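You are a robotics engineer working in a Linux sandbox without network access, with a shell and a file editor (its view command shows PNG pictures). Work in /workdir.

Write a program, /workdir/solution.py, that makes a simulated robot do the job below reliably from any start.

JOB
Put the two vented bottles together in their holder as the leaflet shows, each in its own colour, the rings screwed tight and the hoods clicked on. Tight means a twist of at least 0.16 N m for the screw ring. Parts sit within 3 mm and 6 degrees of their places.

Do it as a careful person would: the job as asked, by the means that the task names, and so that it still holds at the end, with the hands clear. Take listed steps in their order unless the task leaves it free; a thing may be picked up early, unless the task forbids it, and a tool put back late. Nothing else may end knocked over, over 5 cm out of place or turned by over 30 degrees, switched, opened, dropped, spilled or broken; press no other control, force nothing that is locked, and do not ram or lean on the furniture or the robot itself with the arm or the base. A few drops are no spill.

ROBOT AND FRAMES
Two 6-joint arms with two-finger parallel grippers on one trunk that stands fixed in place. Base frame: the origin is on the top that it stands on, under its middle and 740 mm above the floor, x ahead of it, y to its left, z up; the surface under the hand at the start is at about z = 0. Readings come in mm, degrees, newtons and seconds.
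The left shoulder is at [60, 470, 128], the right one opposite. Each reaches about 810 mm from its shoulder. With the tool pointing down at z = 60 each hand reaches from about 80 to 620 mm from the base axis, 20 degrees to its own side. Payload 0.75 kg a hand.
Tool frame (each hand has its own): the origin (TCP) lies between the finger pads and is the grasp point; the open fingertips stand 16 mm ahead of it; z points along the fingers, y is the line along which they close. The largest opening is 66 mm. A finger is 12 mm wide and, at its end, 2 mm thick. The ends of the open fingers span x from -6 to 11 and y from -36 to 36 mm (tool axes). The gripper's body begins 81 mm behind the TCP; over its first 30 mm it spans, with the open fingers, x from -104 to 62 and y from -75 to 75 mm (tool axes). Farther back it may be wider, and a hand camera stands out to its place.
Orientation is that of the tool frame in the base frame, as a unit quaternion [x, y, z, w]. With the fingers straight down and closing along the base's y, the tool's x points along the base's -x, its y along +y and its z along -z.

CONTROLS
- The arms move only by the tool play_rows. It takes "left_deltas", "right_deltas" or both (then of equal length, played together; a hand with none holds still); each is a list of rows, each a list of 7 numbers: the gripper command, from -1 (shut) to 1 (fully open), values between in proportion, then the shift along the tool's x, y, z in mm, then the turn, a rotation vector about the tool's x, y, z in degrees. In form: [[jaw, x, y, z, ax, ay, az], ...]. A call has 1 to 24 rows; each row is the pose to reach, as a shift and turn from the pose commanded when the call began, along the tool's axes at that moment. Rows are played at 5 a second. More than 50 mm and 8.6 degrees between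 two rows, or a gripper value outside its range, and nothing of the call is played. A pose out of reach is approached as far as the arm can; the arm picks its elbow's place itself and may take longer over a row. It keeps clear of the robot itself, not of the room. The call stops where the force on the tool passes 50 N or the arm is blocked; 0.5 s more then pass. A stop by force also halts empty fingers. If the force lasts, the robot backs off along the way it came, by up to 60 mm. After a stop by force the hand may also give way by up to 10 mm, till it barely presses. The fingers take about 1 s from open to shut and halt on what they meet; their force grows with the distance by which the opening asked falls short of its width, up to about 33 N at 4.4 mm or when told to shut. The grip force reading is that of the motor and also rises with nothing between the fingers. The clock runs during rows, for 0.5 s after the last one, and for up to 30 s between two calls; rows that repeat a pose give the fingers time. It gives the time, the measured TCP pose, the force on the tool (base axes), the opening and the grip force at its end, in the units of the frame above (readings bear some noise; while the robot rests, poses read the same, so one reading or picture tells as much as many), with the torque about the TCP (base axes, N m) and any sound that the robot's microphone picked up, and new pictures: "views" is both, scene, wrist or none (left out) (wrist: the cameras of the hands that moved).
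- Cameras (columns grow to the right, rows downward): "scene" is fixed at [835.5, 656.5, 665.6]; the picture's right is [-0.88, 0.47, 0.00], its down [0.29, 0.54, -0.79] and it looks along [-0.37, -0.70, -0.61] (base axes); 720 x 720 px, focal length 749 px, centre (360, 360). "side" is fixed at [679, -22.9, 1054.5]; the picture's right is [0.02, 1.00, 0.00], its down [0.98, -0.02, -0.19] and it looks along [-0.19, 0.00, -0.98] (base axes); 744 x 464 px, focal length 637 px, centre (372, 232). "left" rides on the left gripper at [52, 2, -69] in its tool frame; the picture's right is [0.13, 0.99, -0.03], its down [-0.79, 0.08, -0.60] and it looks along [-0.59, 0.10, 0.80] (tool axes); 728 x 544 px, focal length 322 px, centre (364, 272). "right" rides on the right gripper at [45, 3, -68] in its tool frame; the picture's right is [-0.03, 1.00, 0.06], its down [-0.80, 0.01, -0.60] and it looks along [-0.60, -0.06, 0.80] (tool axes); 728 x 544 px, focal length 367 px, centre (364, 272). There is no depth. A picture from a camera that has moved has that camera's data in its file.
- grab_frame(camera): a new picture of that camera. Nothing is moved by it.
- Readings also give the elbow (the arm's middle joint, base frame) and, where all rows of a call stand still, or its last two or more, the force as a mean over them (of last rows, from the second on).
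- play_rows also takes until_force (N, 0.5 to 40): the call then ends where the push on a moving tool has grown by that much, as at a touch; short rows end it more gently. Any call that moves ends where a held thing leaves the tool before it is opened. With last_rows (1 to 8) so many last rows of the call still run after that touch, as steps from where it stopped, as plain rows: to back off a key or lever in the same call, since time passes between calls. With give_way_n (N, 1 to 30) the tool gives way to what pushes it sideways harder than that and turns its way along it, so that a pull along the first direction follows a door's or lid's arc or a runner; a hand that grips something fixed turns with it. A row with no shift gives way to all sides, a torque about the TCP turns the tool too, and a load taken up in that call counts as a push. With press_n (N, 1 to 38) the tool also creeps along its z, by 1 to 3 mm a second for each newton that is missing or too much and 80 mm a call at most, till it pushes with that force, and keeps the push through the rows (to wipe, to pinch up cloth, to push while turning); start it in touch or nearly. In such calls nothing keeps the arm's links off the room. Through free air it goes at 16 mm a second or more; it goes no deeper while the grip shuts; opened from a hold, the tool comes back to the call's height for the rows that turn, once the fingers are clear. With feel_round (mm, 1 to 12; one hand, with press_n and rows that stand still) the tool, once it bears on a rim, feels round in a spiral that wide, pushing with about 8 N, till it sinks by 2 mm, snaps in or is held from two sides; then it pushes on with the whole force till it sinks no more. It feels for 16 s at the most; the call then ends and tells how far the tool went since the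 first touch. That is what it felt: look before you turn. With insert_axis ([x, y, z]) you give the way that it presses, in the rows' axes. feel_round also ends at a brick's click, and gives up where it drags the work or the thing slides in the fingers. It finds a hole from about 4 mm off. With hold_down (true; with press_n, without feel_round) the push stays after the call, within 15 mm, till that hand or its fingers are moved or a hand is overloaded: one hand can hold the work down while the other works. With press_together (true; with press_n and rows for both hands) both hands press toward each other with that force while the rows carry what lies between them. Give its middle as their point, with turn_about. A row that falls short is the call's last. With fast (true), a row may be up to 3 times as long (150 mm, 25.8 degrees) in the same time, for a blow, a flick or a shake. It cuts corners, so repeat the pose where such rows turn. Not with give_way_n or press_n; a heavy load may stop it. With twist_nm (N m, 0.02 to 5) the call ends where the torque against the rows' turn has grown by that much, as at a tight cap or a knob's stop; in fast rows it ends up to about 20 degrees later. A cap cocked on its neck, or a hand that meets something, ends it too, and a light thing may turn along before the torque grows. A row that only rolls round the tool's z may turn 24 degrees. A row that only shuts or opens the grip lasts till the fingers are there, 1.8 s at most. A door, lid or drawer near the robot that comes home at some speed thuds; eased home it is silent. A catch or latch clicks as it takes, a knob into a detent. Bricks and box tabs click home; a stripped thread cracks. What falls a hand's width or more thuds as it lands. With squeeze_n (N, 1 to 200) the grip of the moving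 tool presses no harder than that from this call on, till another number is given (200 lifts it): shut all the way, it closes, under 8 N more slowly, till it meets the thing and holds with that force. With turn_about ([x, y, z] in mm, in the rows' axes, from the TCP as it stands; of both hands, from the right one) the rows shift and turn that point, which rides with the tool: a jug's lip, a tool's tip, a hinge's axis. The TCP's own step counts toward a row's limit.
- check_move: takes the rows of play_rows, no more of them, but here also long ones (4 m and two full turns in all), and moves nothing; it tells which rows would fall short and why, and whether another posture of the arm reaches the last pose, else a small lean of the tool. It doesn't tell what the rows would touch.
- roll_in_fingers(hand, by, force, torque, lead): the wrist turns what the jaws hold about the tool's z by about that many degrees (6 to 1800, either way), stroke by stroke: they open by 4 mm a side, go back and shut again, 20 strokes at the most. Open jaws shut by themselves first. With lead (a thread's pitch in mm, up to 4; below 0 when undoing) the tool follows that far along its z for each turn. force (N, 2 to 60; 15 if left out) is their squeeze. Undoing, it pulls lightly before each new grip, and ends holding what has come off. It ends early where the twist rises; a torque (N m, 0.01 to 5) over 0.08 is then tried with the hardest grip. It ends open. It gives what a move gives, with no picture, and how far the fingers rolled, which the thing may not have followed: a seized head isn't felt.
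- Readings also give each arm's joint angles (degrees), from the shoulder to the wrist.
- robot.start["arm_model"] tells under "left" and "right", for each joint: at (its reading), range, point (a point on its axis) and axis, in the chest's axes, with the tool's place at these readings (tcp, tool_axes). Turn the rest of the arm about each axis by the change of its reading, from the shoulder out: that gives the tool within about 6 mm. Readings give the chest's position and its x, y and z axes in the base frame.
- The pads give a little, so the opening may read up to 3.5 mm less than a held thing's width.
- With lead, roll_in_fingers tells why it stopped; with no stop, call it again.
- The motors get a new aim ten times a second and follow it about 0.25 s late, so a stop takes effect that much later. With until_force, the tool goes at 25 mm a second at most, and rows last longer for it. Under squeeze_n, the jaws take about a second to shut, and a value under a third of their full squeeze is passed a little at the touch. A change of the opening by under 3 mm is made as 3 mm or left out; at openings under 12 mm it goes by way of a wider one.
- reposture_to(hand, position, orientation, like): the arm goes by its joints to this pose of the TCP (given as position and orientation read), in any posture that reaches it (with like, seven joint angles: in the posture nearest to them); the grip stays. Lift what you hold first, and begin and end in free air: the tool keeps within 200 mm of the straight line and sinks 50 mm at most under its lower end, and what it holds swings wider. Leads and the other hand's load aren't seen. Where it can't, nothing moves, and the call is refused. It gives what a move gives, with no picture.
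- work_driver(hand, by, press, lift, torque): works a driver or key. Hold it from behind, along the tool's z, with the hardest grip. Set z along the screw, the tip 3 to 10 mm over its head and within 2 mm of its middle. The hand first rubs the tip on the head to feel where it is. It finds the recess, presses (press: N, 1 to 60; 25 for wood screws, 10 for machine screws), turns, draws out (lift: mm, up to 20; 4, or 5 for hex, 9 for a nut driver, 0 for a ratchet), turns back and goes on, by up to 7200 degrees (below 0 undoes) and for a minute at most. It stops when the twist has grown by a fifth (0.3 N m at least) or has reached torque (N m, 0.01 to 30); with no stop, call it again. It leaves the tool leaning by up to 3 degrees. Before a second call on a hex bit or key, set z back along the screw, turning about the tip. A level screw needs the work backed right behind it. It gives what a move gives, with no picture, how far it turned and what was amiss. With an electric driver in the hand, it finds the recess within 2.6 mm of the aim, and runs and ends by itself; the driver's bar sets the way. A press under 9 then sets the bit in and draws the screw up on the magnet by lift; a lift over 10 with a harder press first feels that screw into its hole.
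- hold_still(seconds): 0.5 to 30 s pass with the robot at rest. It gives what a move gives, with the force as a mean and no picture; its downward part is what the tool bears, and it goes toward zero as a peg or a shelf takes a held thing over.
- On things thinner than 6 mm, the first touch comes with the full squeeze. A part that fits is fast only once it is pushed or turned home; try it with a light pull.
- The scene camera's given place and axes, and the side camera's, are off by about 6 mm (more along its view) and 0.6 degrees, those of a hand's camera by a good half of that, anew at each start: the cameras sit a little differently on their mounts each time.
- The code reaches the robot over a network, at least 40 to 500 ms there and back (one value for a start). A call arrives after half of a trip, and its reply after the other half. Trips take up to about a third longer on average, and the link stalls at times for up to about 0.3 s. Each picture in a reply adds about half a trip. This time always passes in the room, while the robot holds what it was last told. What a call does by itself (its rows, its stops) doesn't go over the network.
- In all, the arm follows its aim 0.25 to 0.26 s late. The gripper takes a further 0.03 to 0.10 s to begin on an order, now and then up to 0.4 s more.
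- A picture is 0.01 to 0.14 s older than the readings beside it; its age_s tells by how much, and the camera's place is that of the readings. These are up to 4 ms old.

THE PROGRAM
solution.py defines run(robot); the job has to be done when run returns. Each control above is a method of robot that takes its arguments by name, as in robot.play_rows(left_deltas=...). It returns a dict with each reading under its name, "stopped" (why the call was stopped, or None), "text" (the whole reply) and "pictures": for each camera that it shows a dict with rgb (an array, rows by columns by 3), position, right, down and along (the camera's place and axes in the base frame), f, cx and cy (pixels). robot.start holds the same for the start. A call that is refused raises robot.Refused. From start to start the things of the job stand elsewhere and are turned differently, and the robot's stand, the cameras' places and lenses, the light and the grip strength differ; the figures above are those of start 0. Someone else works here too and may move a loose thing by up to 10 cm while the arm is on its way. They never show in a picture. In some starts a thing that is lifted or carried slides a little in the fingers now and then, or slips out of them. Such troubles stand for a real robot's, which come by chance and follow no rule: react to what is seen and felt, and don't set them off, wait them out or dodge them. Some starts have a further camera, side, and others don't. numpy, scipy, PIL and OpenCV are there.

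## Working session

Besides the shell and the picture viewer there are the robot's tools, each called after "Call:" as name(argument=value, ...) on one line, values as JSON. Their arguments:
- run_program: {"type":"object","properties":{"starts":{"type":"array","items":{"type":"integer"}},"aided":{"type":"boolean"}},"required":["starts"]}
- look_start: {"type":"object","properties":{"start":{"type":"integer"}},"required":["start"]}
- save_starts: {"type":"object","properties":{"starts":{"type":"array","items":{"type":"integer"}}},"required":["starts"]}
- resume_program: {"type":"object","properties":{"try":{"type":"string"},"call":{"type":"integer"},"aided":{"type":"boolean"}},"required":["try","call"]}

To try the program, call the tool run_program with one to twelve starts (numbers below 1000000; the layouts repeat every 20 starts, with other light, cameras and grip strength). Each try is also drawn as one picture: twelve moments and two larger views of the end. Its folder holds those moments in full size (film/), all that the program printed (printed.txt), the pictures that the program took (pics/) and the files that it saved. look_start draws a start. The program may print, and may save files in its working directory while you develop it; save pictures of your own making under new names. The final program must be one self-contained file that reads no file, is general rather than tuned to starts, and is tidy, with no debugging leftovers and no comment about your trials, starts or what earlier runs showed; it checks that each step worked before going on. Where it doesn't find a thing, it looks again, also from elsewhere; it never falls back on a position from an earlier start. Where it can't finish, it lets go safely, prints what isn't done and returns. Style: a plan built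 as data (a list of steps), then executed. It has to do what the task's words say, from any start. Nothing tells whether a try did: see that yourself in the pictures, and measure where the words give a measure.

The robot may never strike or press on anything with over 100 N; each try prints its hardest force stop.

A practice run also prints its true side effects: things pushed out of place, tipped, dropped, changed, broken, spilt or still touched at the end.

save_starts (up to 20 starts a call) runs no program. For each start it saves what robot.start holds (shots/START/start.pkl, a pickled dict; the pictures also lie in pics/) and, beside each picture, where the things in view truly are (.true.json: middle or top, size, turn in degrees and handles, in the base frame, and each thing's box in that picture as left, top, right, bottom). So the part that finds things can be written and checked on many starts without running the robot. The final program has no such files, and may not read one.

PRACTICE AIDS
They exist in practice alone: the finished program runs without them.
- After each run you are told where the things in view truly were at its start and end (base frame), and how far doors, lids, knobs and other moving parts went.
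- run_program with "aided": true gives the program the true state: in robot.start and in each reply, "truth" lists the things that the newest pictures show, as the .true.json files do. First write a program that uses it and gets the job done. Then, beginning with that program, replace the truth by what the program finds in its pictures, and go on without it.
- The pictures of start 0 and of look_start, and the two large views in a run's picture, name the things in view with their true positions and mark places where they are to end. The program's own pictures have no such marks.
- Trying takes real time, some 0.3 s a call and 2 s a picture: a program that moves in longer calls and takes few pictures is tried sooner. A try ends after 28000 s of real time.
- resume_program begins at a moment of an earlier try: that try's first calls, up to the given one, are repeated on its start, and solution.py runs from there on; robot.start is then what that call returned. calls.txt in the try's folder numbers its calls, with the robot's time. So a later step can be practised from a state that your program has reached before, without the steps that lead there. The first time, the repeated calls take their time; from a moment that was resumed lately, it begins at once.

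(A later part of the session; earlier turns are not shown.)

```bash
cd /workdir && cat src/80_job.py src/90_plan.py build.sh dev/common.py dev/harness.py dev/e9.py dev/load.py dev/ed.py
```

```text
# ---------------------------------------------------------------- the job

PINCH = np.array([PAD, 0, 10])  # the point between the pads with which things are taken
ROUND = spin(Z, np.arange(0, 360, 15))


@dataclass
class Grip:
    """How a thing is held: the height of the pads on it, its width there, and the fingers' settings."""

    height: float
    width: float
    opening: float
    squeeze: float
    most_lean: float = 180

    def tools(self, scale):
        """The tool poses in the thing's frame, one for each lean from its axis."""
        leans = np.arange(-self.most_lean, self.most_lean + 1, 10)
        return shift(Z * self.height * scale) @ spin(Y, leans) @ DOWN @ shift(-PINCH)


@dataclass
class Seat:
    """Where a part goes: its foot's height over the bottle's, and how far above that it has to fit in and is clear."""

    height: float
    entry: float
    clear: float


GRIPS = {BOTTLE: Grip(64, 53, OPEN, 20), VENT: Grip(83, 23, 54, 15, 80), TEAT: Grip(12, 29, 58, 8, 80),
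         RING: Grip(10.5, 52, OPEN, 25), HOOD: Grip(11.5, 49, OPEN, 15), HOLDER: Grip(22, 4, 22, 25, 30)}
SEATS = {BOTTLE: Seat(0, 29, 42), VENT: Seat(27.5, 12, 84), TEAT: Seat(101.5, 16, 30),
         RING: Seat(96.5, 13, 57), HOOD: Seat(107, 14, 47)}
THREAD = 5.3  # how far the ring goes down as it is screwed on
TIGHT = 0.16  # N m


class Stack:
    """One well of the holder, with the arm on its side and the parts that go there."""

    def __init__(self, world, arm, colour):
        self.world, self.arm, self.colour, self.tight = world, arm, colour, False
        self.parts = {shape: max((part for part in world.parts if part.shape is shape),
                                 key=lambda part: (part.tint == colour, arm.sign * part.middle[1]))
                      for shape in SEATS}

    @property
    def well(self):
        return np.array([self.arm.sign * WELL_OFFSET, 0, WELL_FLOOR]) * self.world.scale

    def base(self, shape):
        return self.world.holder if shape is BOTTLE else self.parts[BOTTLE]

    def seat(self, shape):
        return self.base(shape).pose @ shift(self.well if shape is BOTTLE else Z * SEATS[shape].height * self.world.scale)

    def has(self, shape):
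        return self.parts[shape].seen and self.parts[shape].parent is self.base(shape)


class Job:
    """The things that the robot can do to the bottles."""

    def __init__(self, robot):
        self.world = World(robot)
        self.planner = Planner(self.world)
        self.stacks, self.slides = {}, 0

    def survey(self):
        """Looks round, finds all things and reads from the leaflet which colour goes where."""
        world, views = self.world, []
        for arm in world.arms:
            arm.jump(lookout(arm, 0))
        for arm, index in itertools.product(world.arms, range(len(LOOKOUTS))):
            arm.follow(arm.route([arm.angles, lookout(arm, index)]))
            views.append(View(arm, world.other(arm)))
        world.calibrate(views)
        for arm, tray in zip(world.arms, world.trays):
            views += self.planner.circle(arm, tray.pose[:3, 3]) if tray.seen else []
        world.discover(views)
        for thing in world.things:
            self.find(thing)
        colours = world.read_leaflet(views)
        if not colours:
            raise Trouble("the leaflet can't be read")
        self.stacks = {arm.side: Stack(world, arm, colour) for arm, colour in zip(world.arms, colours)}

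    def find(self, thing):
        """Looks for a lost thing: round where it was, and then all over the table."""
        world = self.world
        places = list(grid((330, 560), (-480, -240, 0, 240, 480), [0]))
        if thing.parent:
            last = thing.middle * (1, 1, 0)
            places = [last, *sorted(places, key=lambda place: norm(place - last))]
        for place in places:
            if thing.seen:
                return
            views = self.planner.circle(world.left if place[1] > 0 else world.right, place)
            for least, toppled in ((0.7, False), (0.55, True)) if views else ():
                world.search(views, [thing], least, toppled)
        if not thing.seen:
            raise Trouble(f"the {thing} is not to be found")

    def watch(self, arm, thing, *others):
        """Looks again, and makes sure that a thing is still about where it was."""
        world, before = self.world, thing.middle
        views = world.look(arm, *others)
        if not thing.seen and thing.parent is world.table:
            world.search(views, [thing], 0.7)
        if not thing.seen or norm(thing.middle - before) > 6:
            raise Trouble(f"the {thing} has moved")

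    def close_in(self, arm, thing, tool, grip):
        """Brings the fingers round a thing, guided by the camera, and shuts them."""
        world, local = self.world, inv(thing.pose) @ tool
        arm.open(OPEN)
        self.planner.travel(arm, np.clip(arm.angles_for(tool @ shift(-Z * STANDOFF)), arm.low + 1, arm.high - 1))
        self.shaken(thing)
        self.watch(arm, thing)
        arm.settle(thing.pose @ local @ shift(-Z * 24), within=1.2)
        self.shaken(thing)
        self.watch(arm, thing)
        arm.open(grip.opening)
        arm.settle(thing.pose @ local, within=1.2, pace=10)
        width = arm.shut(grip.squeeze)
        if abs(width - grip.width * world.scale) > 5:
            raise Trouble(f"the fingers missed the {thing}")

    def shaken(self, thing):
        """Allows for a thing having shifted a little on its parent."""
        if thing.parent in self.world.arms:
            spread = (1.5, 0.2, 1.5, 0.5, 3, 0.5)
        elif thing.parent is self.world.table:
            spread = (1.5, 1.5, 0, 0, 0, 1)
        else:
            spread = (0.4, 0.4, 0.1, 0.4, 0.4, 0)
        self.world.belief.loosen(thing.block, spread)
        if isinstance(thing.parent, Thing):
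            self.shaken(thing.parent)

    def choose(self, part, stack):
        """The arm and the tool pose with which a part is best taken to get to its seat."""
        world, grip = self.world, GRIPS[part.shape]
        grasps = ROUND @ grip.tools(world.scale)[:, None]
        ignore = [*world.arms, part, *(p for shape, p in stack.parts.items() if stack.has(shape))]
        costs = [self.planner.handling(arm, part.pose @ grasps, grip, 20, ignore)
                 + self.planner.handling(arm, stack.seat(part.shape) @ grasps, grip, SEATS[part.shape].clear, ignore)
                 .min(1, keepdims=True) for arm in world.arms]
        side, *grasp = cheapest(costs, f"take the {part}")
        return world.arms[side], part.pose @ grasps[tuple(grasp)]

    def pick(self, part, arm, tool):
        self.planner.park(self.world.other(arm))
        self.close_in(arm, part, tool, GRIPS[part.shape])
        held = shift(Z * GRIPS[part.shape].height * part.scale)
        local = inv(arm.pose) @ part.pose @ held
        squared = np.degrees(np.cross(local[:3, 2], unit(local[:3, 2] * (1, 0, 1))))
        part.attach(arm, arm.pose @ nudged(local, np.r_[-Y * local[1, 3], squared]) @ inv(held), (1, 0.5, 1, 1, 2, 1))
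        arm.held = part
        arm.move(shift(Z * 20) @ arm.pose, pace=10)

    def put(self, arm, stack):
        """Carries the held part over its seat, lines it up by the cameras and lowers it in."""
        world, part, other = self.world, arm.held, self.world.other(arm)
        grip, seat = GRIPS[part.shape], SEATS[part.shape]
        self.shaken(part)
        world.look(arm)
        ignore = [part, *(p for shape, p in stack.parts.items() if stack.has(shape))]
        tools = stack.seat(part.shape) @ ROUND @ inv(part.local)
        turn = ROUND[cheapest(self.planner.handling(arm, tools, grip, seat.clear, ignore), f"seat the {part}")]

        def over(height):
            return stack.seat(part.shape) @ shift(Z * height * world.scale) @ turn @ inv(part.local)

        self.planner.travel(arm, arm.angles_for(over(seat.clear)))
        for height in (seat.clear, seat.entry):
            arm.move(over(height), pace=12)
            self.shaken(part)
            self.watch(arm, world.holder, other)
            arm.settle(over(height), within=0.7)
        arm.move(over(-2), pace=5, free=False)
        arm.heard = ""
        if part.shape is HOOD:
            for force in (12, 20, 28, 36):
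                arm.push(over(0), force)
                if "snap" in arm.heard:
                    break
            arm.push(over(0), 0)

    def let_go(self, arm, opening):
        arm.held, back = None, arm.pose @ shift(-Z * STANDOFF)
        arm.open(opening)
        arm.move(arm.tool_at(np.clip(arm.angles_for(back), arm.low + 1, arm.high - 1)), pace=12)

    def fit(self, side, shape):
        """Puts a part in its place, and checks that it sits there."""
        world, stack = self.world, self.stacks[side]
        part = stack.parts[shape]
        self.find(world.holder)
        self.find(part)
        if part.parent not in world.arms:
            self.pick(part, *self.choose(part, stack))
        arm = part.parent
        self.put(arm, stack)
        part.attach(stack.base(shape), part.pose, (2, 2, 2, 3, 3, 0.1))
        self.let_go(arm, GRIPS[shape].opening)
        world.covered |= {stack.parts[under] for under in {TEAT: [VENT], RING: [TEAT]}.get(shape, ())}
        self.shaken(part)
        world.look(arm, world.other(arm))
        miss = inv(stack.seat(shape)) @ part.pose
        print(part, "miss", apply(miss, shape.middle) - shape.middle, tilt(miss), world.evidence[part], arm.heard)

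    def tighten(self, side):
        """Screws a ring down while pressing the bottle into its well, till the twist shows it is tight."""
        world, stack = self.world, self.stacks[side]
        arm, ring = stack.arm, stack.parts[RING]
        self.planner.park(world.other(arm))

        def grasp():
            centre = apply(ring.pose, Z * (GRIPS[RING].height * world.scale + PINCH[2] - 1))
            return pointing(centre, bearing(centre - arm.chain.shoulder), 0, -160)

        self.close_in(arm, ring, grasp(), GRIPS[RING])
        for stroke in range(4):
            at = arm.pose
            arm.shut(200)
            arm.push(at, 20)
            twists = []
            while len(twists) < 5 and min(twists[-2:], default=0) < 0.15:
                twists.append(arm.roll(52))
            if twists[-1] >= 0.15:
                arm.push(at @ spin(Z, 52 * len(twists)), 35)
                twists += [arm.roll(20) for _ in range(3)]
                stack.tight = np.mean(twists[-3:]) > TIGHT + 0.07
            print("twists", twists, arm.pose[2, 3])
            arm.push(at @ spin(Z, bearing((inv(at) @ arm.pose)[:3, 0])), 0)
            ring.attach(ring.parent, shift(Z * (arm.pose[2, 3] - at[2, 3])) @ ring.pose, (0.5, 0.5, 1, 1, 1, 0.1))
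            if stack.tight:
                break
            arm.open(OPEN)
            arm.roll(-160 - arm.angles[5])
            self.shaken(ring)
            world.look(arm)
            arm.settle(grasp(), within=1, pace=5)
        self.let_go(arm, OPEN)
        self.shaken(ring)
        world.look(arm, world.other(arm))
        print("ring at", (inv(stack.seat(RING)) @ ring.pose)[:3, 3], world.evidence[ring])

    def stretch(self, at):
        """How far the arms have to reach to their wells, with the holder at a pose."""
        return np.max([norm((apply(at, stack.well) - stack.arm.chain.shoulder)[..., :2], axis=-1)
                       for stack in self.stacks.values()], 0)

    def berth(self):
        """The best place for the holder that it can be slid to."""
        world, now = self.world, self.world.holder.pose
        x, y, yaw = grid(np.arange(350, 460, 6), np.arange(-36, 37, 6), np.arange(74, 107, 4)).T
        ways = np.c_[x - now[0, 3], y - now[1, 3], np.zeros((len(x), 3)), yaw - bearing(now[:3, 0])]
        plate = grid(np.linspace(-105, 105, 13), np.linspace(-48, 48, 6), [PLATE]) * world.scale
        loose = [thing for thing in world.in_sight if thing.parent is world.table and thing is not world.holder]
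        room = np.array([np.min([thing.distance(points).min(-1) for thing in loose], 0)
                         for share in np.linspace(0, 1, 7) for points in [apply(nudged(now, ways * share), plate)]])
        cost = ((self.stretch(nudged(now, ways)) - 530).clip(0) + 0.15 * norm(ways * (1, 1, 0, 0, 0, 4), axis=1)
                + (20 - room[-1]).clip(0) + np.where(room.min(0) > np.minimum(room[0] - 1, 6), 0, np.inf))
        return nudged(now, ways[cheapest(cost, "slide the holder")])

    def draw_near(self):
        """Slides the holder, by the wall of a well, to where both arms can work over it."""
        world, holder, grip = self.world, self.world.holder, GRIPS[HOLDER]
        self.find(holder)
        goal = self.berth()
        walls = np.array([shift(stack.well * X) @ ROUND @ shift(Y * WELL_WALL * world.scale * sign)
                          for stack in self.stacks.values() for sign in (-1, 1)])
        grasps = (walls[:, :, None] @ grip.tools(world.scale)).reshape(-1, 4, 4)
        lever = norm(apply(grasps, PINCH)[:, :2], axis=1)
        costs = [0.5 * lever + sum(self.planner.handling(arm, at @ grasps, grip, 0, [*world.arms, holder])
                                   for at in (holder.pose, goal)) for arm in world.arms]
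        side, grasp = cheapest(costs, "slide the holder")
        arm = world.arms[side]
        self.planner.park(world.other(arm))
        self.close_in(arm, holder, holder.pose @ grasps[grasp], grip)
        local = inv(holder.pose) @ arm.pose
        arm.move(shift(Z) @ goal @ local, pace=10, free=False)
        world.lay(holder, arm.pose @ inv(local))
        self.slides += 1
        self.let_go(arm, grip.opening)
        arm.open(OPEN)
        holder.seen = False
        self.find(holder)


# ---------------------------------------------------------------- the plan

@dataclass
class Step:
    """What is to be done, how it is done, and how to tell that it is."""

    text: str
    act: Callable
    done: Callable
    tries: int = 4


def plan(job):
    """The steps, in the leaflet's order."""
    steps = [Step("find the parts and read the leaflet", job.survey, lambda: job.stacks, tries=2),
             Step("bring the holder within reach", job.draw_near,
                  lambda: job.stretch(job.world.holder.pose) < 546 + 4 * job.slides)]
    for shape, side in itertools.product(SEATS, ("right", "left")):
        steps.append(Step(f"put the {side} {shape.name} in its place", partial(job.fit, side, shape),
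                          lambda side=side, shape=shape: job.stacks[side].has(shape)))
        if shape is RING:
            steps.append(Step(f"screw the {side} ring tight", partial(job.tighten, side),
                              lambda side=side: job.stacks[side].tight))
    return steps
#!/bin/bash
cd /workdir
if [ -z "$1" ]; then cat src/*.py > solution.py; else cat src/*.py dev/common.py dev/harness.py dev/$1.py > solution.py; fi
if [ -n "$2" ]; then echo "RESUME=('$2',$3)" >> solution.py; fi
python3 -m py_compile solution.py
import time,pickle,os,re,traceback,warnings,glob,sys
warnings.simplefilter('ignore',DeprecationWarning)
np.set_printoptions(precision=1,suppress=True,linewidth=220,floatmode='fixed')
NAME={'vented bottle':'bottle','vent tube':'vent','latex teat':'teat','screw ring':'ring','bottle hood':'hood','twin bottle holder':'holder','bottle parts tray':'tray','leaflet':'leaflet'}
class Pk(pickle.Pickler):
    def persistent_id(s,o):
        if type(o).__name__=='Spy': return 'robot'
        if isinstance(o,type) and globals().get(o.__name__) is o: return o.__name__
        if isinstance(o,Shape): return o.name.upper()
def dump(o,f):
    with open(f,'wb') as h: Pk(h).dump(o)
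def undump(f,robot=None):
    u=pickle.Unpickler(open(f,'rb'))
    class U(pickle.Unpickler):
        def persistent_load(s,p): return robot if p=='robot' else globals()[p]
    return U(open(f,'rb')).load()
def overlay(w,v,k=1,things=None):
    v.aim(); im=cv2.resize(np.ascontiguousarray(v.rgb.clip(0,255).astype(np.uint8)[...,::-1]),None,fx=k,fy=k,interpolation=cv2.INTER_CUBIC if k>1 else cv2.INTER_AREA)
    S=[s for t in w.in_sight for s in v.silhouettes(t,t.pose)]; free=v.free()
    cs,_=cv2.findContours(cv2.resize(free.astype(np.uint8),None,fx=k,fy=k),cv2.RETR_LIST,cv2.CHAIN_APPROX_SIMPLE); cv2.drawContours(im,cs,-1,(255,0,255),1)
    for o in [o for t in things or w.in_sight for o,_ in v.outlines(t,t.pose,S).values()]+[v.fingertips()]:
        if len(o.points)<2: continue
        m,q=v.measure(o,3)
        for p,a,b in zip(v.project(o.points)[0],m,q):
            if v.shows(p,free) or o.tint=="dark": cv2.circle(im,((p+.5)*k-.5).round().astype(int).tolist(),0 if k<.7 else 1,(0,255,0) if abs(a)<1.5 and b>.5 else (0,0,255),-1)
    return im
def v3(v): return ','.join('%.1f'%x for x in v)
def true_of(T,x):
    c=[t for t in T if NAME.get(t['name'])==x.shape.name]
    return min(c,key=lambda t:norm(t['centre']-x.middle)) if c else None
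# ---- dev harness: logs, overlays, checkpoints
ST=int(re.search(r'start(\d+)',os.getcwd()).group(1)); LOGF=open('my.txt','w'); os.makedirs('dbg',exist_ok=True); RESUME=None; SPY=None
def say(*a): LOGF.write('%d '%SPY.n+' '.join(map(str,a))+'\n'); LOGF.flush()
print=say
class Spy:
    def __init__(s,robot): s.r=robot; s.start=robot.start; s.t0=time.time(); s.Refused=robot.Refused; s.n=0; s.T={}; s.t=0
    def __getattr__(s,name):
        def f(**k):
            s.n+=1; r=getattr(s.r,name)(**k); s.t=r.get('t',s.t)
            if name=='grab_frame': s.T[k['camera']]=r.get('truth',[])
            s.last=r.get('truth',[])
            ex=[l for l in r['text'].split('\n') if not l.startswith(('left_','right_','chest','t:','left joints','right joints','taken'))]
            if ex or r['stopped']: say('   #',name,ex,r['stopped'])
            return {k:v for k,v in r.items() if k!='truth'}
        return f
def wrap(cls,name):
    def deco(f):
        old=getattr(cls,name); setattr(cls,name,lambda *a,**k:f(old,*a,**k))
    return deco
@wrap(World,'update')
def _(old,w,views,*a,**k):
    T=[t for c in {v.arm.side for v in views} for t in SPY.T[c]]; lean=[copy.copy(v) for v in views]; was=w.in_sight
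    for v in lean: v.rgb=v.tints=v.fringes=None
    dump((w,lean,T),'dbg/look%04d.pkl'%SPY.n); old(w,views,*a,**k)
    ims=[overlay(w,v,1 if len(views)<3 else .5) for v in views]; cols=min(5,len(ims)); ims+=[ims[0]*0]*(-len(ims)%cols)
    cv2.imwrite('dbg/look%04d.jpg'%SPY.n,np.vstack([np.hstack(ims[i:i+cols]) for i in range(0,len(ims),cols)]))
    near=sorted((x for x in was if w.evidence[x].shown>.1 or x.parent in w.arms),key=lambda x:norm((x.middle-views[0].arm.pose[:3,3])[:2]))[:3 if len(views)<3 else 14]
    say('  look',views[0].arm.side[0],*['%s%s %.1f/%.2f [%s]'%('' if x.seen else 'LOST ',x.shape.name[:3],w.evidence[x].shown,w.evidence[x].support,v3(x.middle-t['centre'])+' t%.0f/%d'%(tilt(x.pose),t['tilt']) if t else '') for x in near for t in [true_of(T,x)]])
@wrap(World,'trial')
def _(old,w,views,x,at):
    m,sa=old(w,views,x,at)
    if m>.35: say('    trial',x,'%.2f'%m,(views[0].camera@sa)[:3,3].round(),'t%.0f'%tilt(views[0].camera@sa),len(views))
    return m,sa
@wrap(Arm,'shut')
def _(old,a,*k):
    r=old(a,*k); say('  shut',a.side[0],r,'lean %.0f'%(180-tilt(a.pose)),a.angles.round().astype(int)); return r
@wrap(Arm,'settle')
def _(old,a,target,*k,**kw):
    n=SPY.n; old(a,target,*k,**kw)
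    if SPY.n-n>3: say('  settle',SPY.n-n,gap(target,a.pose))
def run(robot):
    global SPY
    SPY=Spy(robot)
    try: experiment(SPY)
    except Exception: say(traceback.format_exc())
    import resource; say('END t=%.0f wall=%.0f cpu=%.0f mem=%d'%(SPY.t,time.time()-SPY.t0,time.process_time(),resource.getrusage(0).ru_maxrss/1024))
def load_job(robot):
    if not RESUME: return Job(robot)
    job=undump('/workdir/runs/%s/dbg/job%04d.pkl'%RESUME,robot); robot.n=RESUME[1]; return job
def experiment(robot):
    job=load_job(robot)
    for s in plan(job):
        for k in range(4):
            if s.done(): break
            dump(job,'dbg/job%04d.pkl'%robot.n); say('==',s.text,'t=%.0f wall=%.0f'%(robot.t,time.time()-robot.t0))
            try: s.act()
            except Trouble as e:
                say('TROUBLE',e)
                if 'moved' not in str(e): return
                for a in job.world.arms:
                    if a.pose[2,3]<170: a.follow(a.route([a.angles,a.raised(a.angles,180-a.pose[2,3])]))
import glob,os
os.environ['OPENBLAS_NUM_THREADS']='1'
for f in sorted(glob.glob('/workdir/src/*.py'))+['/workdir/dev/common.py']: exec(compile(open(f).read(),f,'exec'))
def sheet(ims,cols,name='v/a.png'):
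    ims=list(ims); ims+=[ims[0]*0]*(-len(ims)%cols); cv2.imwrite('/workdir/'+name,np.vstack([np.hstack(ims[i:i+cols]) for i in range(0,len(ims),cols)]))
def moment(run,call):
    "world before the look that ended at this call, its views, and the truth"
    w,views,T=undump(glob.glob(f'/workdir/runs/{run}/dbg/look{call:04d}.pkl')[0])
    for v in views: v.develop()
    return w,views,T
import re
def sub(f,a,b,n=1):
    p=f'/workdir/src/{f}.py' if '/' not in f else f; s=open(p).read(); assert s.count(a)>=1,(f,a); assert n!=1 or s.count(a)==1,(f,a,'many'); open(p,'w').write(s.replace(a,b))
def func(f,name,new):
    "replace a whole def (method or function) by new text"
    p=f'/workdir/src/{f}.py' if '/' not in f else f; s=open(p).read(); ms=list(re.finditer(r'^( *)def %s\(.*?(?=\n\n+(?: {0,4}(?:def |class |@|# ---)|[A-Z_]+.* = )|\n*\Z)'%name,s,re.S|re.M)); assert len(ms)==1,(f,name,len(ms)); m=ms[0]
    open(p,'w').write(s[:m.start()]+new.strip('\n')+s[m.end():] if new.strip() else s[:m.start()].rstrip('\n')+s[m.end():])
```

```bash
cd /workdir && cat dev/t_survey.py dev/all.sh dev/fake.py dev/a3.py dev/e10.py; ls runs; du -sh runs shots; df -h . | tail -1; ls runs/012*
```

```text
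from load import *
def survey(run,verbose=False):
    log=pickle.load(open(run+'/log.pkl','rb'))
    class R:
        start=log[0][2]
        def grab_frame(s,camera): return log[s.i][2]
    r=R(); w=World(r); views=[]; T=list({(t['name'],tuple(t['centre'])):t for e in log[4:] for t in e[2].get('truth',[])}.values()); tr=w.trial; w.M=[]
    def trial(vs,x,at):
        m,sa=tr(vs,x,at); p=apply(vs[0].camera@sa,x.shape.middle*x.scale); d=min(norm(t['centre']-p) for t in T if NAME.get(t['name'])==x.shape.name)
        if m>.4 or x.shape is LEAFLET: w.M.append('%s%s%d@%d'%('' if d<45 else '!',x.shape.name[:3],100*m,vs[0].i if len(vs)==1 else 99)+('' if d<45 else '(%d,%d)'%tuple(p[:2])))
        return m,sa
    w.trial=trial
    for a,base in((w.left,4),(w.right,18)):
        w.other(a).note(log[base-1][2])
        for k in (6,1,0,2,3,4,5):
            r.i=base+2*k; a.note(log[r.i-1][2]); t=time.time(); before={x for x in w.things if x.seen}
            views.append(View(a,w.other(a))); views[-1].i=r.i
    w.discover(views)
    return w,views,list({(t['name'],tuple(t['centre'])):t for e in log[4:] for t in e[2].get('truth',[])}.values())
def report(w,T):
    out=[]; ds=[x.middle-min((t for t in T if NAME.get(t['name'])==x.shape.name),key=lambda t:norm(t['centre']-x.middle))['centre'] for x in w.things if x.seen]; d0=np.median(ds,0); print(d0,end=' ')
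    for x in w.things:
        if not x.seen: out.append(f'{x} MISSING'); continue
        t=min((t for t in T if NAME.get(t['name'])==x.shape.name),key=lambda t:norm(t['centre']-x.middle)); d=x.middle-t['centre']-d0
        if norm(d)<3 and abs(tilt(x.pose)-t['tilt'])<3: continue
        out.append('%s %.0f,%.0f,%.0f%s'%(x.shape.name[:3],*d,' t%.0f/%d'%(tilt(x.pose),t['tilt']) if t['tilt'] or tilt(x.pose)>2 else ''))
    print('scale %.3f/%.3f'%(w.scale,[t for t in T if 'tray' in t['name']][0]['size'][0]/280),'|'.join(out))
if __name__=='__main__':
    for s in sys.argv[1:]:
        t=time.time(); w,views,T=survey(f'runs/011_start{s}',len(sys.argv)==2); print(s,'%.0fs'%(time.time()-t),end=' '); report(w,T); print('   ',*w.M)
        if len(sys.argv)==2: sheet([overlay(w,v,.55) for v in views],5)
(python3 dev/t_survey.py 10 1 5 7 11 > v/o1.txt 2>&1 &  python3 dev/t_survey.py 13 14 17 18 19 > v/o2.txt 2>&1; wait); cat v/o1.txt v/o2.txt
"planner-only dry run on the saved layouts: no vision, ideal arms"
from load import *
sys.path.insert(0,'/workdir'); import tr,re
class Fake:
    class Refused(Exception): pass
    def __init__(s,st):
        s.start=tr.start(st); s.r={k:v for k,v in s.start.items() if k!='pictures'}; s.r['text']=''; s.r['stopped']=None; s.rows=s.calls=0
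        s.ch={a:Chain(s.start['arm_model'][a],np.array(s.start['chest position'])) for a in('left','right')}
        s.cmd={a:s.ch[a].tool(s.ch[a].from_reading(s.r[a+'_joint angles'])) for a in s.ch}
    def set(s,a,T):
        s.cmd[a]=T; q=s.ch[a].solve(T); assert norm(gap(s.ch[a].tool(q),T))<.1,'reach'; assert (q>s.ch[a].low).all() and (q<s.ch[a].high).all(),('limits',q)
        arm=s.w.left if a=='left' else s.w.right; b=arm.band(q)-arm.trim; q=np.clip(arm.angles,q+b[0],q+b[1]); T=s.ch[a].tool(q); s.calls+=1
        s.r=dict(s.r); s.r[a+'_position']=T[:3,3]; s.r[a+'_orientation']=Rotation.from_matrix(T[:3,:3]).as_quat(); s.r[a+'_joint angles']=s.ch[a].to_reading(q); s.r[a+'_ft_torque']=[0,0,.3]; return s.r
    def reposture_to(s,hand,position,orientation,like): return s.set(hand,pose(Rotation.from_quat(orientation).as_matrix(),position))
    def play_rows(s,**k):
        for a in s.ch:
            if a+'_deltas' not in k: continue
            R=np.array(k[a+'_deltas']); P=np.r_[[np.eye(4)],pose(rot(R[:,4:]),R[:,1:4])]; d=inv(P[:-1])@P[1:]; s.rows+=len(R); assert len(R)<=24
            assert norm(d[:,:3,3],axis=1).max()<50; rv=rotvec(d); assert ((norm(rv,axis=1)<8.6)|((norm(rv[:,:2],axis=1)<.01)&(abs(rv[:,2])<24))).all(),rv
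            s.set(a,s.cmd[a]@P[-1]); s.r[a+'_width']=(R[-1,0]+1)*33 if R[-1,0]>-1 else s.width
        return s.r
def setup(st,seed=0):
    rng=np.random.default_rng(st+100*seed); r=Fake(st); job=Job(r); w=r.w=job.world; T=tr.truth(st); r.looks=0
    tray=[t for t in T if 'tray' in t['name']][0]; sc=tray['size'][0]/280; w.belief.value[w.scale_block]=sc-.98; z0=w.belief.value[w.table.block[0]]=tray['centre'][2]-24.5*sc; w.belief.mean=w.belief.value.copy()
    for name in ('tray','holder','leaflet','bottle','vent','teat','ring','hood'):
        ts=sorted((t for t in T if NAME.get(t['name'])==name),key=lambda t:-t['centre'][1]); xs=[x for x in w.things if x.shape.name==name]
        if len(ts)!=len(xs): return None
        if name!='tray' and rng.random()<.5: xs=xs[::-1]
        for t,x in zip(ts,xs):
            yaw=t['yaw'] if name=='tray' else t['yaw']%180 if not x.shape.round else rng.random()*360
            at=shift(t['centre'])@spin(Z,yaw)@spin(Y,t['tilt'])@shift(-x.shape.middle*x.scale)
            if t['tilt']>30: at[2,3]+=z0-x.points(at)[:,2].min()+min(3.5,w.floor(x.points(at)[-1:])[0])
            w.lay(x,at)
    def look(*arms): r.looks+=len(arms); w.evidence={x:Evidence(1,1) for x in w.things}; return []
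    w.look=look
    def search(views,things,*a,**k):
        for x in things: x.seen=True
    w.search=search; circle=job.planner.circle; job.planner.circle=lambda *a,**k:circle(*a,**k) or [0]
    ci=job.close_in
    def close_in(arm,thing,tool,grip): r.width=grip.width*sc; ci(arm,thing,tool,grip); r.notes.append('%s:%s%.0f'%(thing.shape.name[:3],arm.side[0],180-tilt(tool)))
    job.close_in=close_in; r.notes=[]; lg=job.let_go
    def let_go(arm,*a): r.notes[-1]+='>%.0f'%(180-tilt(arm.pose)); arm.heard='snap'; return lg(arm,*a)
    job.let_go=let_go
    for a in w.arms: a.jump(lookout(a,-1))
    job.stacks={a.side:Stack(w,a,c) for a,c in zip(w.arms,COLOURS[::-1])}
    return r,job
if __name__=='__main__':
    out=sys.stdout; sys.stdout=open(os.devnull,'w'); pr=lambda *a:print(*a,file=out,flush=True); Arm.push=lambda *a:0
    for st in map(int,sys.argv[2:]):
        o=setup(st,int(sys.argv[1]))
        if not o: pr(st,'incomplete truth'); continue
        r,job=o; t=time.time(); h0=job.world.holder.pose
        for s in plan(job):
            try:
                for k in range(4):
                    if not s.done(): s.act()
            except Trouble as e:
                r.notes.append('FAIL[%s]'%e)
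                for a in job.world.arms:
                    if a.held: a.held.seen=False; a.held=None
        pr(st,'%.0fs rob%.0fs c%d l%d'%(time.time()-t,r.rows/5+r.calls*.9,r.calls,r.looks),'slid %.0f->%.0f'%(norm(gap(h0,job.world.holder.pose)[:3]),job.stretch(job.world.holder.pose)),*[n for n in r.notes if 'FAIL' in n or max(map(int,re.findall(r'\d+',n)))>35])
from load import *
np.set_printoptions(precision=2,suppress=True,linewidth=200,floatmode='fixed',sign=' ')
o=pickle.load(open('runs/015_start3/log.pkl','rb')); w,_,_=moment('012_start0',469); print(w.left.trim,w.right.trim); ch=w.left.chain
for tag in('fast','slow','norest','long'):
    R=[x for x in o if x[1]==tag]
    for k in (0,1):
        e=np.array([x[4]-x[5] for x in R[k::2]]); c=np.array([gap(ch.tool(x[5]),ch.tool(x[4])) for x in R[k::2]]); print(tag,e.mean(0),e.std(0),c.std(0),e[:,2])
for tag in('tiny','roll','creep'):
    for j in (0,2,4): print(tag,j,np.array([(x[4]-x[5])[j] for x in o if x[1]==tag]))
def experiment(robot):
    job=Job(robot); w=job.world; rng=np.random.default_rng(0); out=[]
    for a in w.arms: a.jump(lookout(a,0))
    a=w.left
    def go(d,n=1,rest=1,tag='',**k):
        q0,a0=a.angles,a.aim; a.play(list(a0+d*eased(n) if n>1 else [a0+d])+[a0+d]*rest,**k); out.append((a.side,tag,q0,a0,a.angles,a.aim,np.array(a.reading('wrist_force')),np.array(a.reading('ft_torque'))))
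    a.follow(a.route([a.angles,np.array([-15.*a.sign,-52,42,0,65,0])])); D=np.array([1.5,3,-3,2,2,2])
    for tag,n,rest in (('fast',1,1),('slow',4,1),('norest',4,0),('long',4,6)):
        for i in range(12): go(D*(-1)**i,n,rest,tag)
    for i in range(8): go(D*.002*(-1)**i,1,1,'tiny')
    for i in range(8): go(ROLL*10*(-1)**i,1,1,'roll')
    go(D,4,1,'pre')
    for i in range(14): go(np.array([.3,.4,.6,.4,-.6,.4]),1,0,'creep')
    pickle.dump(out,open('log.pkl','wb'))
002_start0
003_start0
003_start10
003_start5
004_start0
004_start7
005_start0
006_start0
007_start0
008_start0
009_start5
011_start1
011_start10
011_start11
011_start13
011_start14
011_start17
011_start18
011_start19
011_start5
011_start7
012_start0
012_start19
012_start3
013_start0
013_start3
014_start3
015_start3
1.4G	runs
285M	shots
/dev/vda        252G  3.3G   78G   4% /
runs/012_start0:
calls.txt
dbg
film
film.png
my.txt
pics
printed.txt
solution.py

runs/012_start19:
calls.txt
dbg
film
film.png
my.txt
pics
printed.txt
solution.py

runs/012_start3:
calls.txt
dbg
film
film.png
my.txt
pics
printed.txt
solution.py
```

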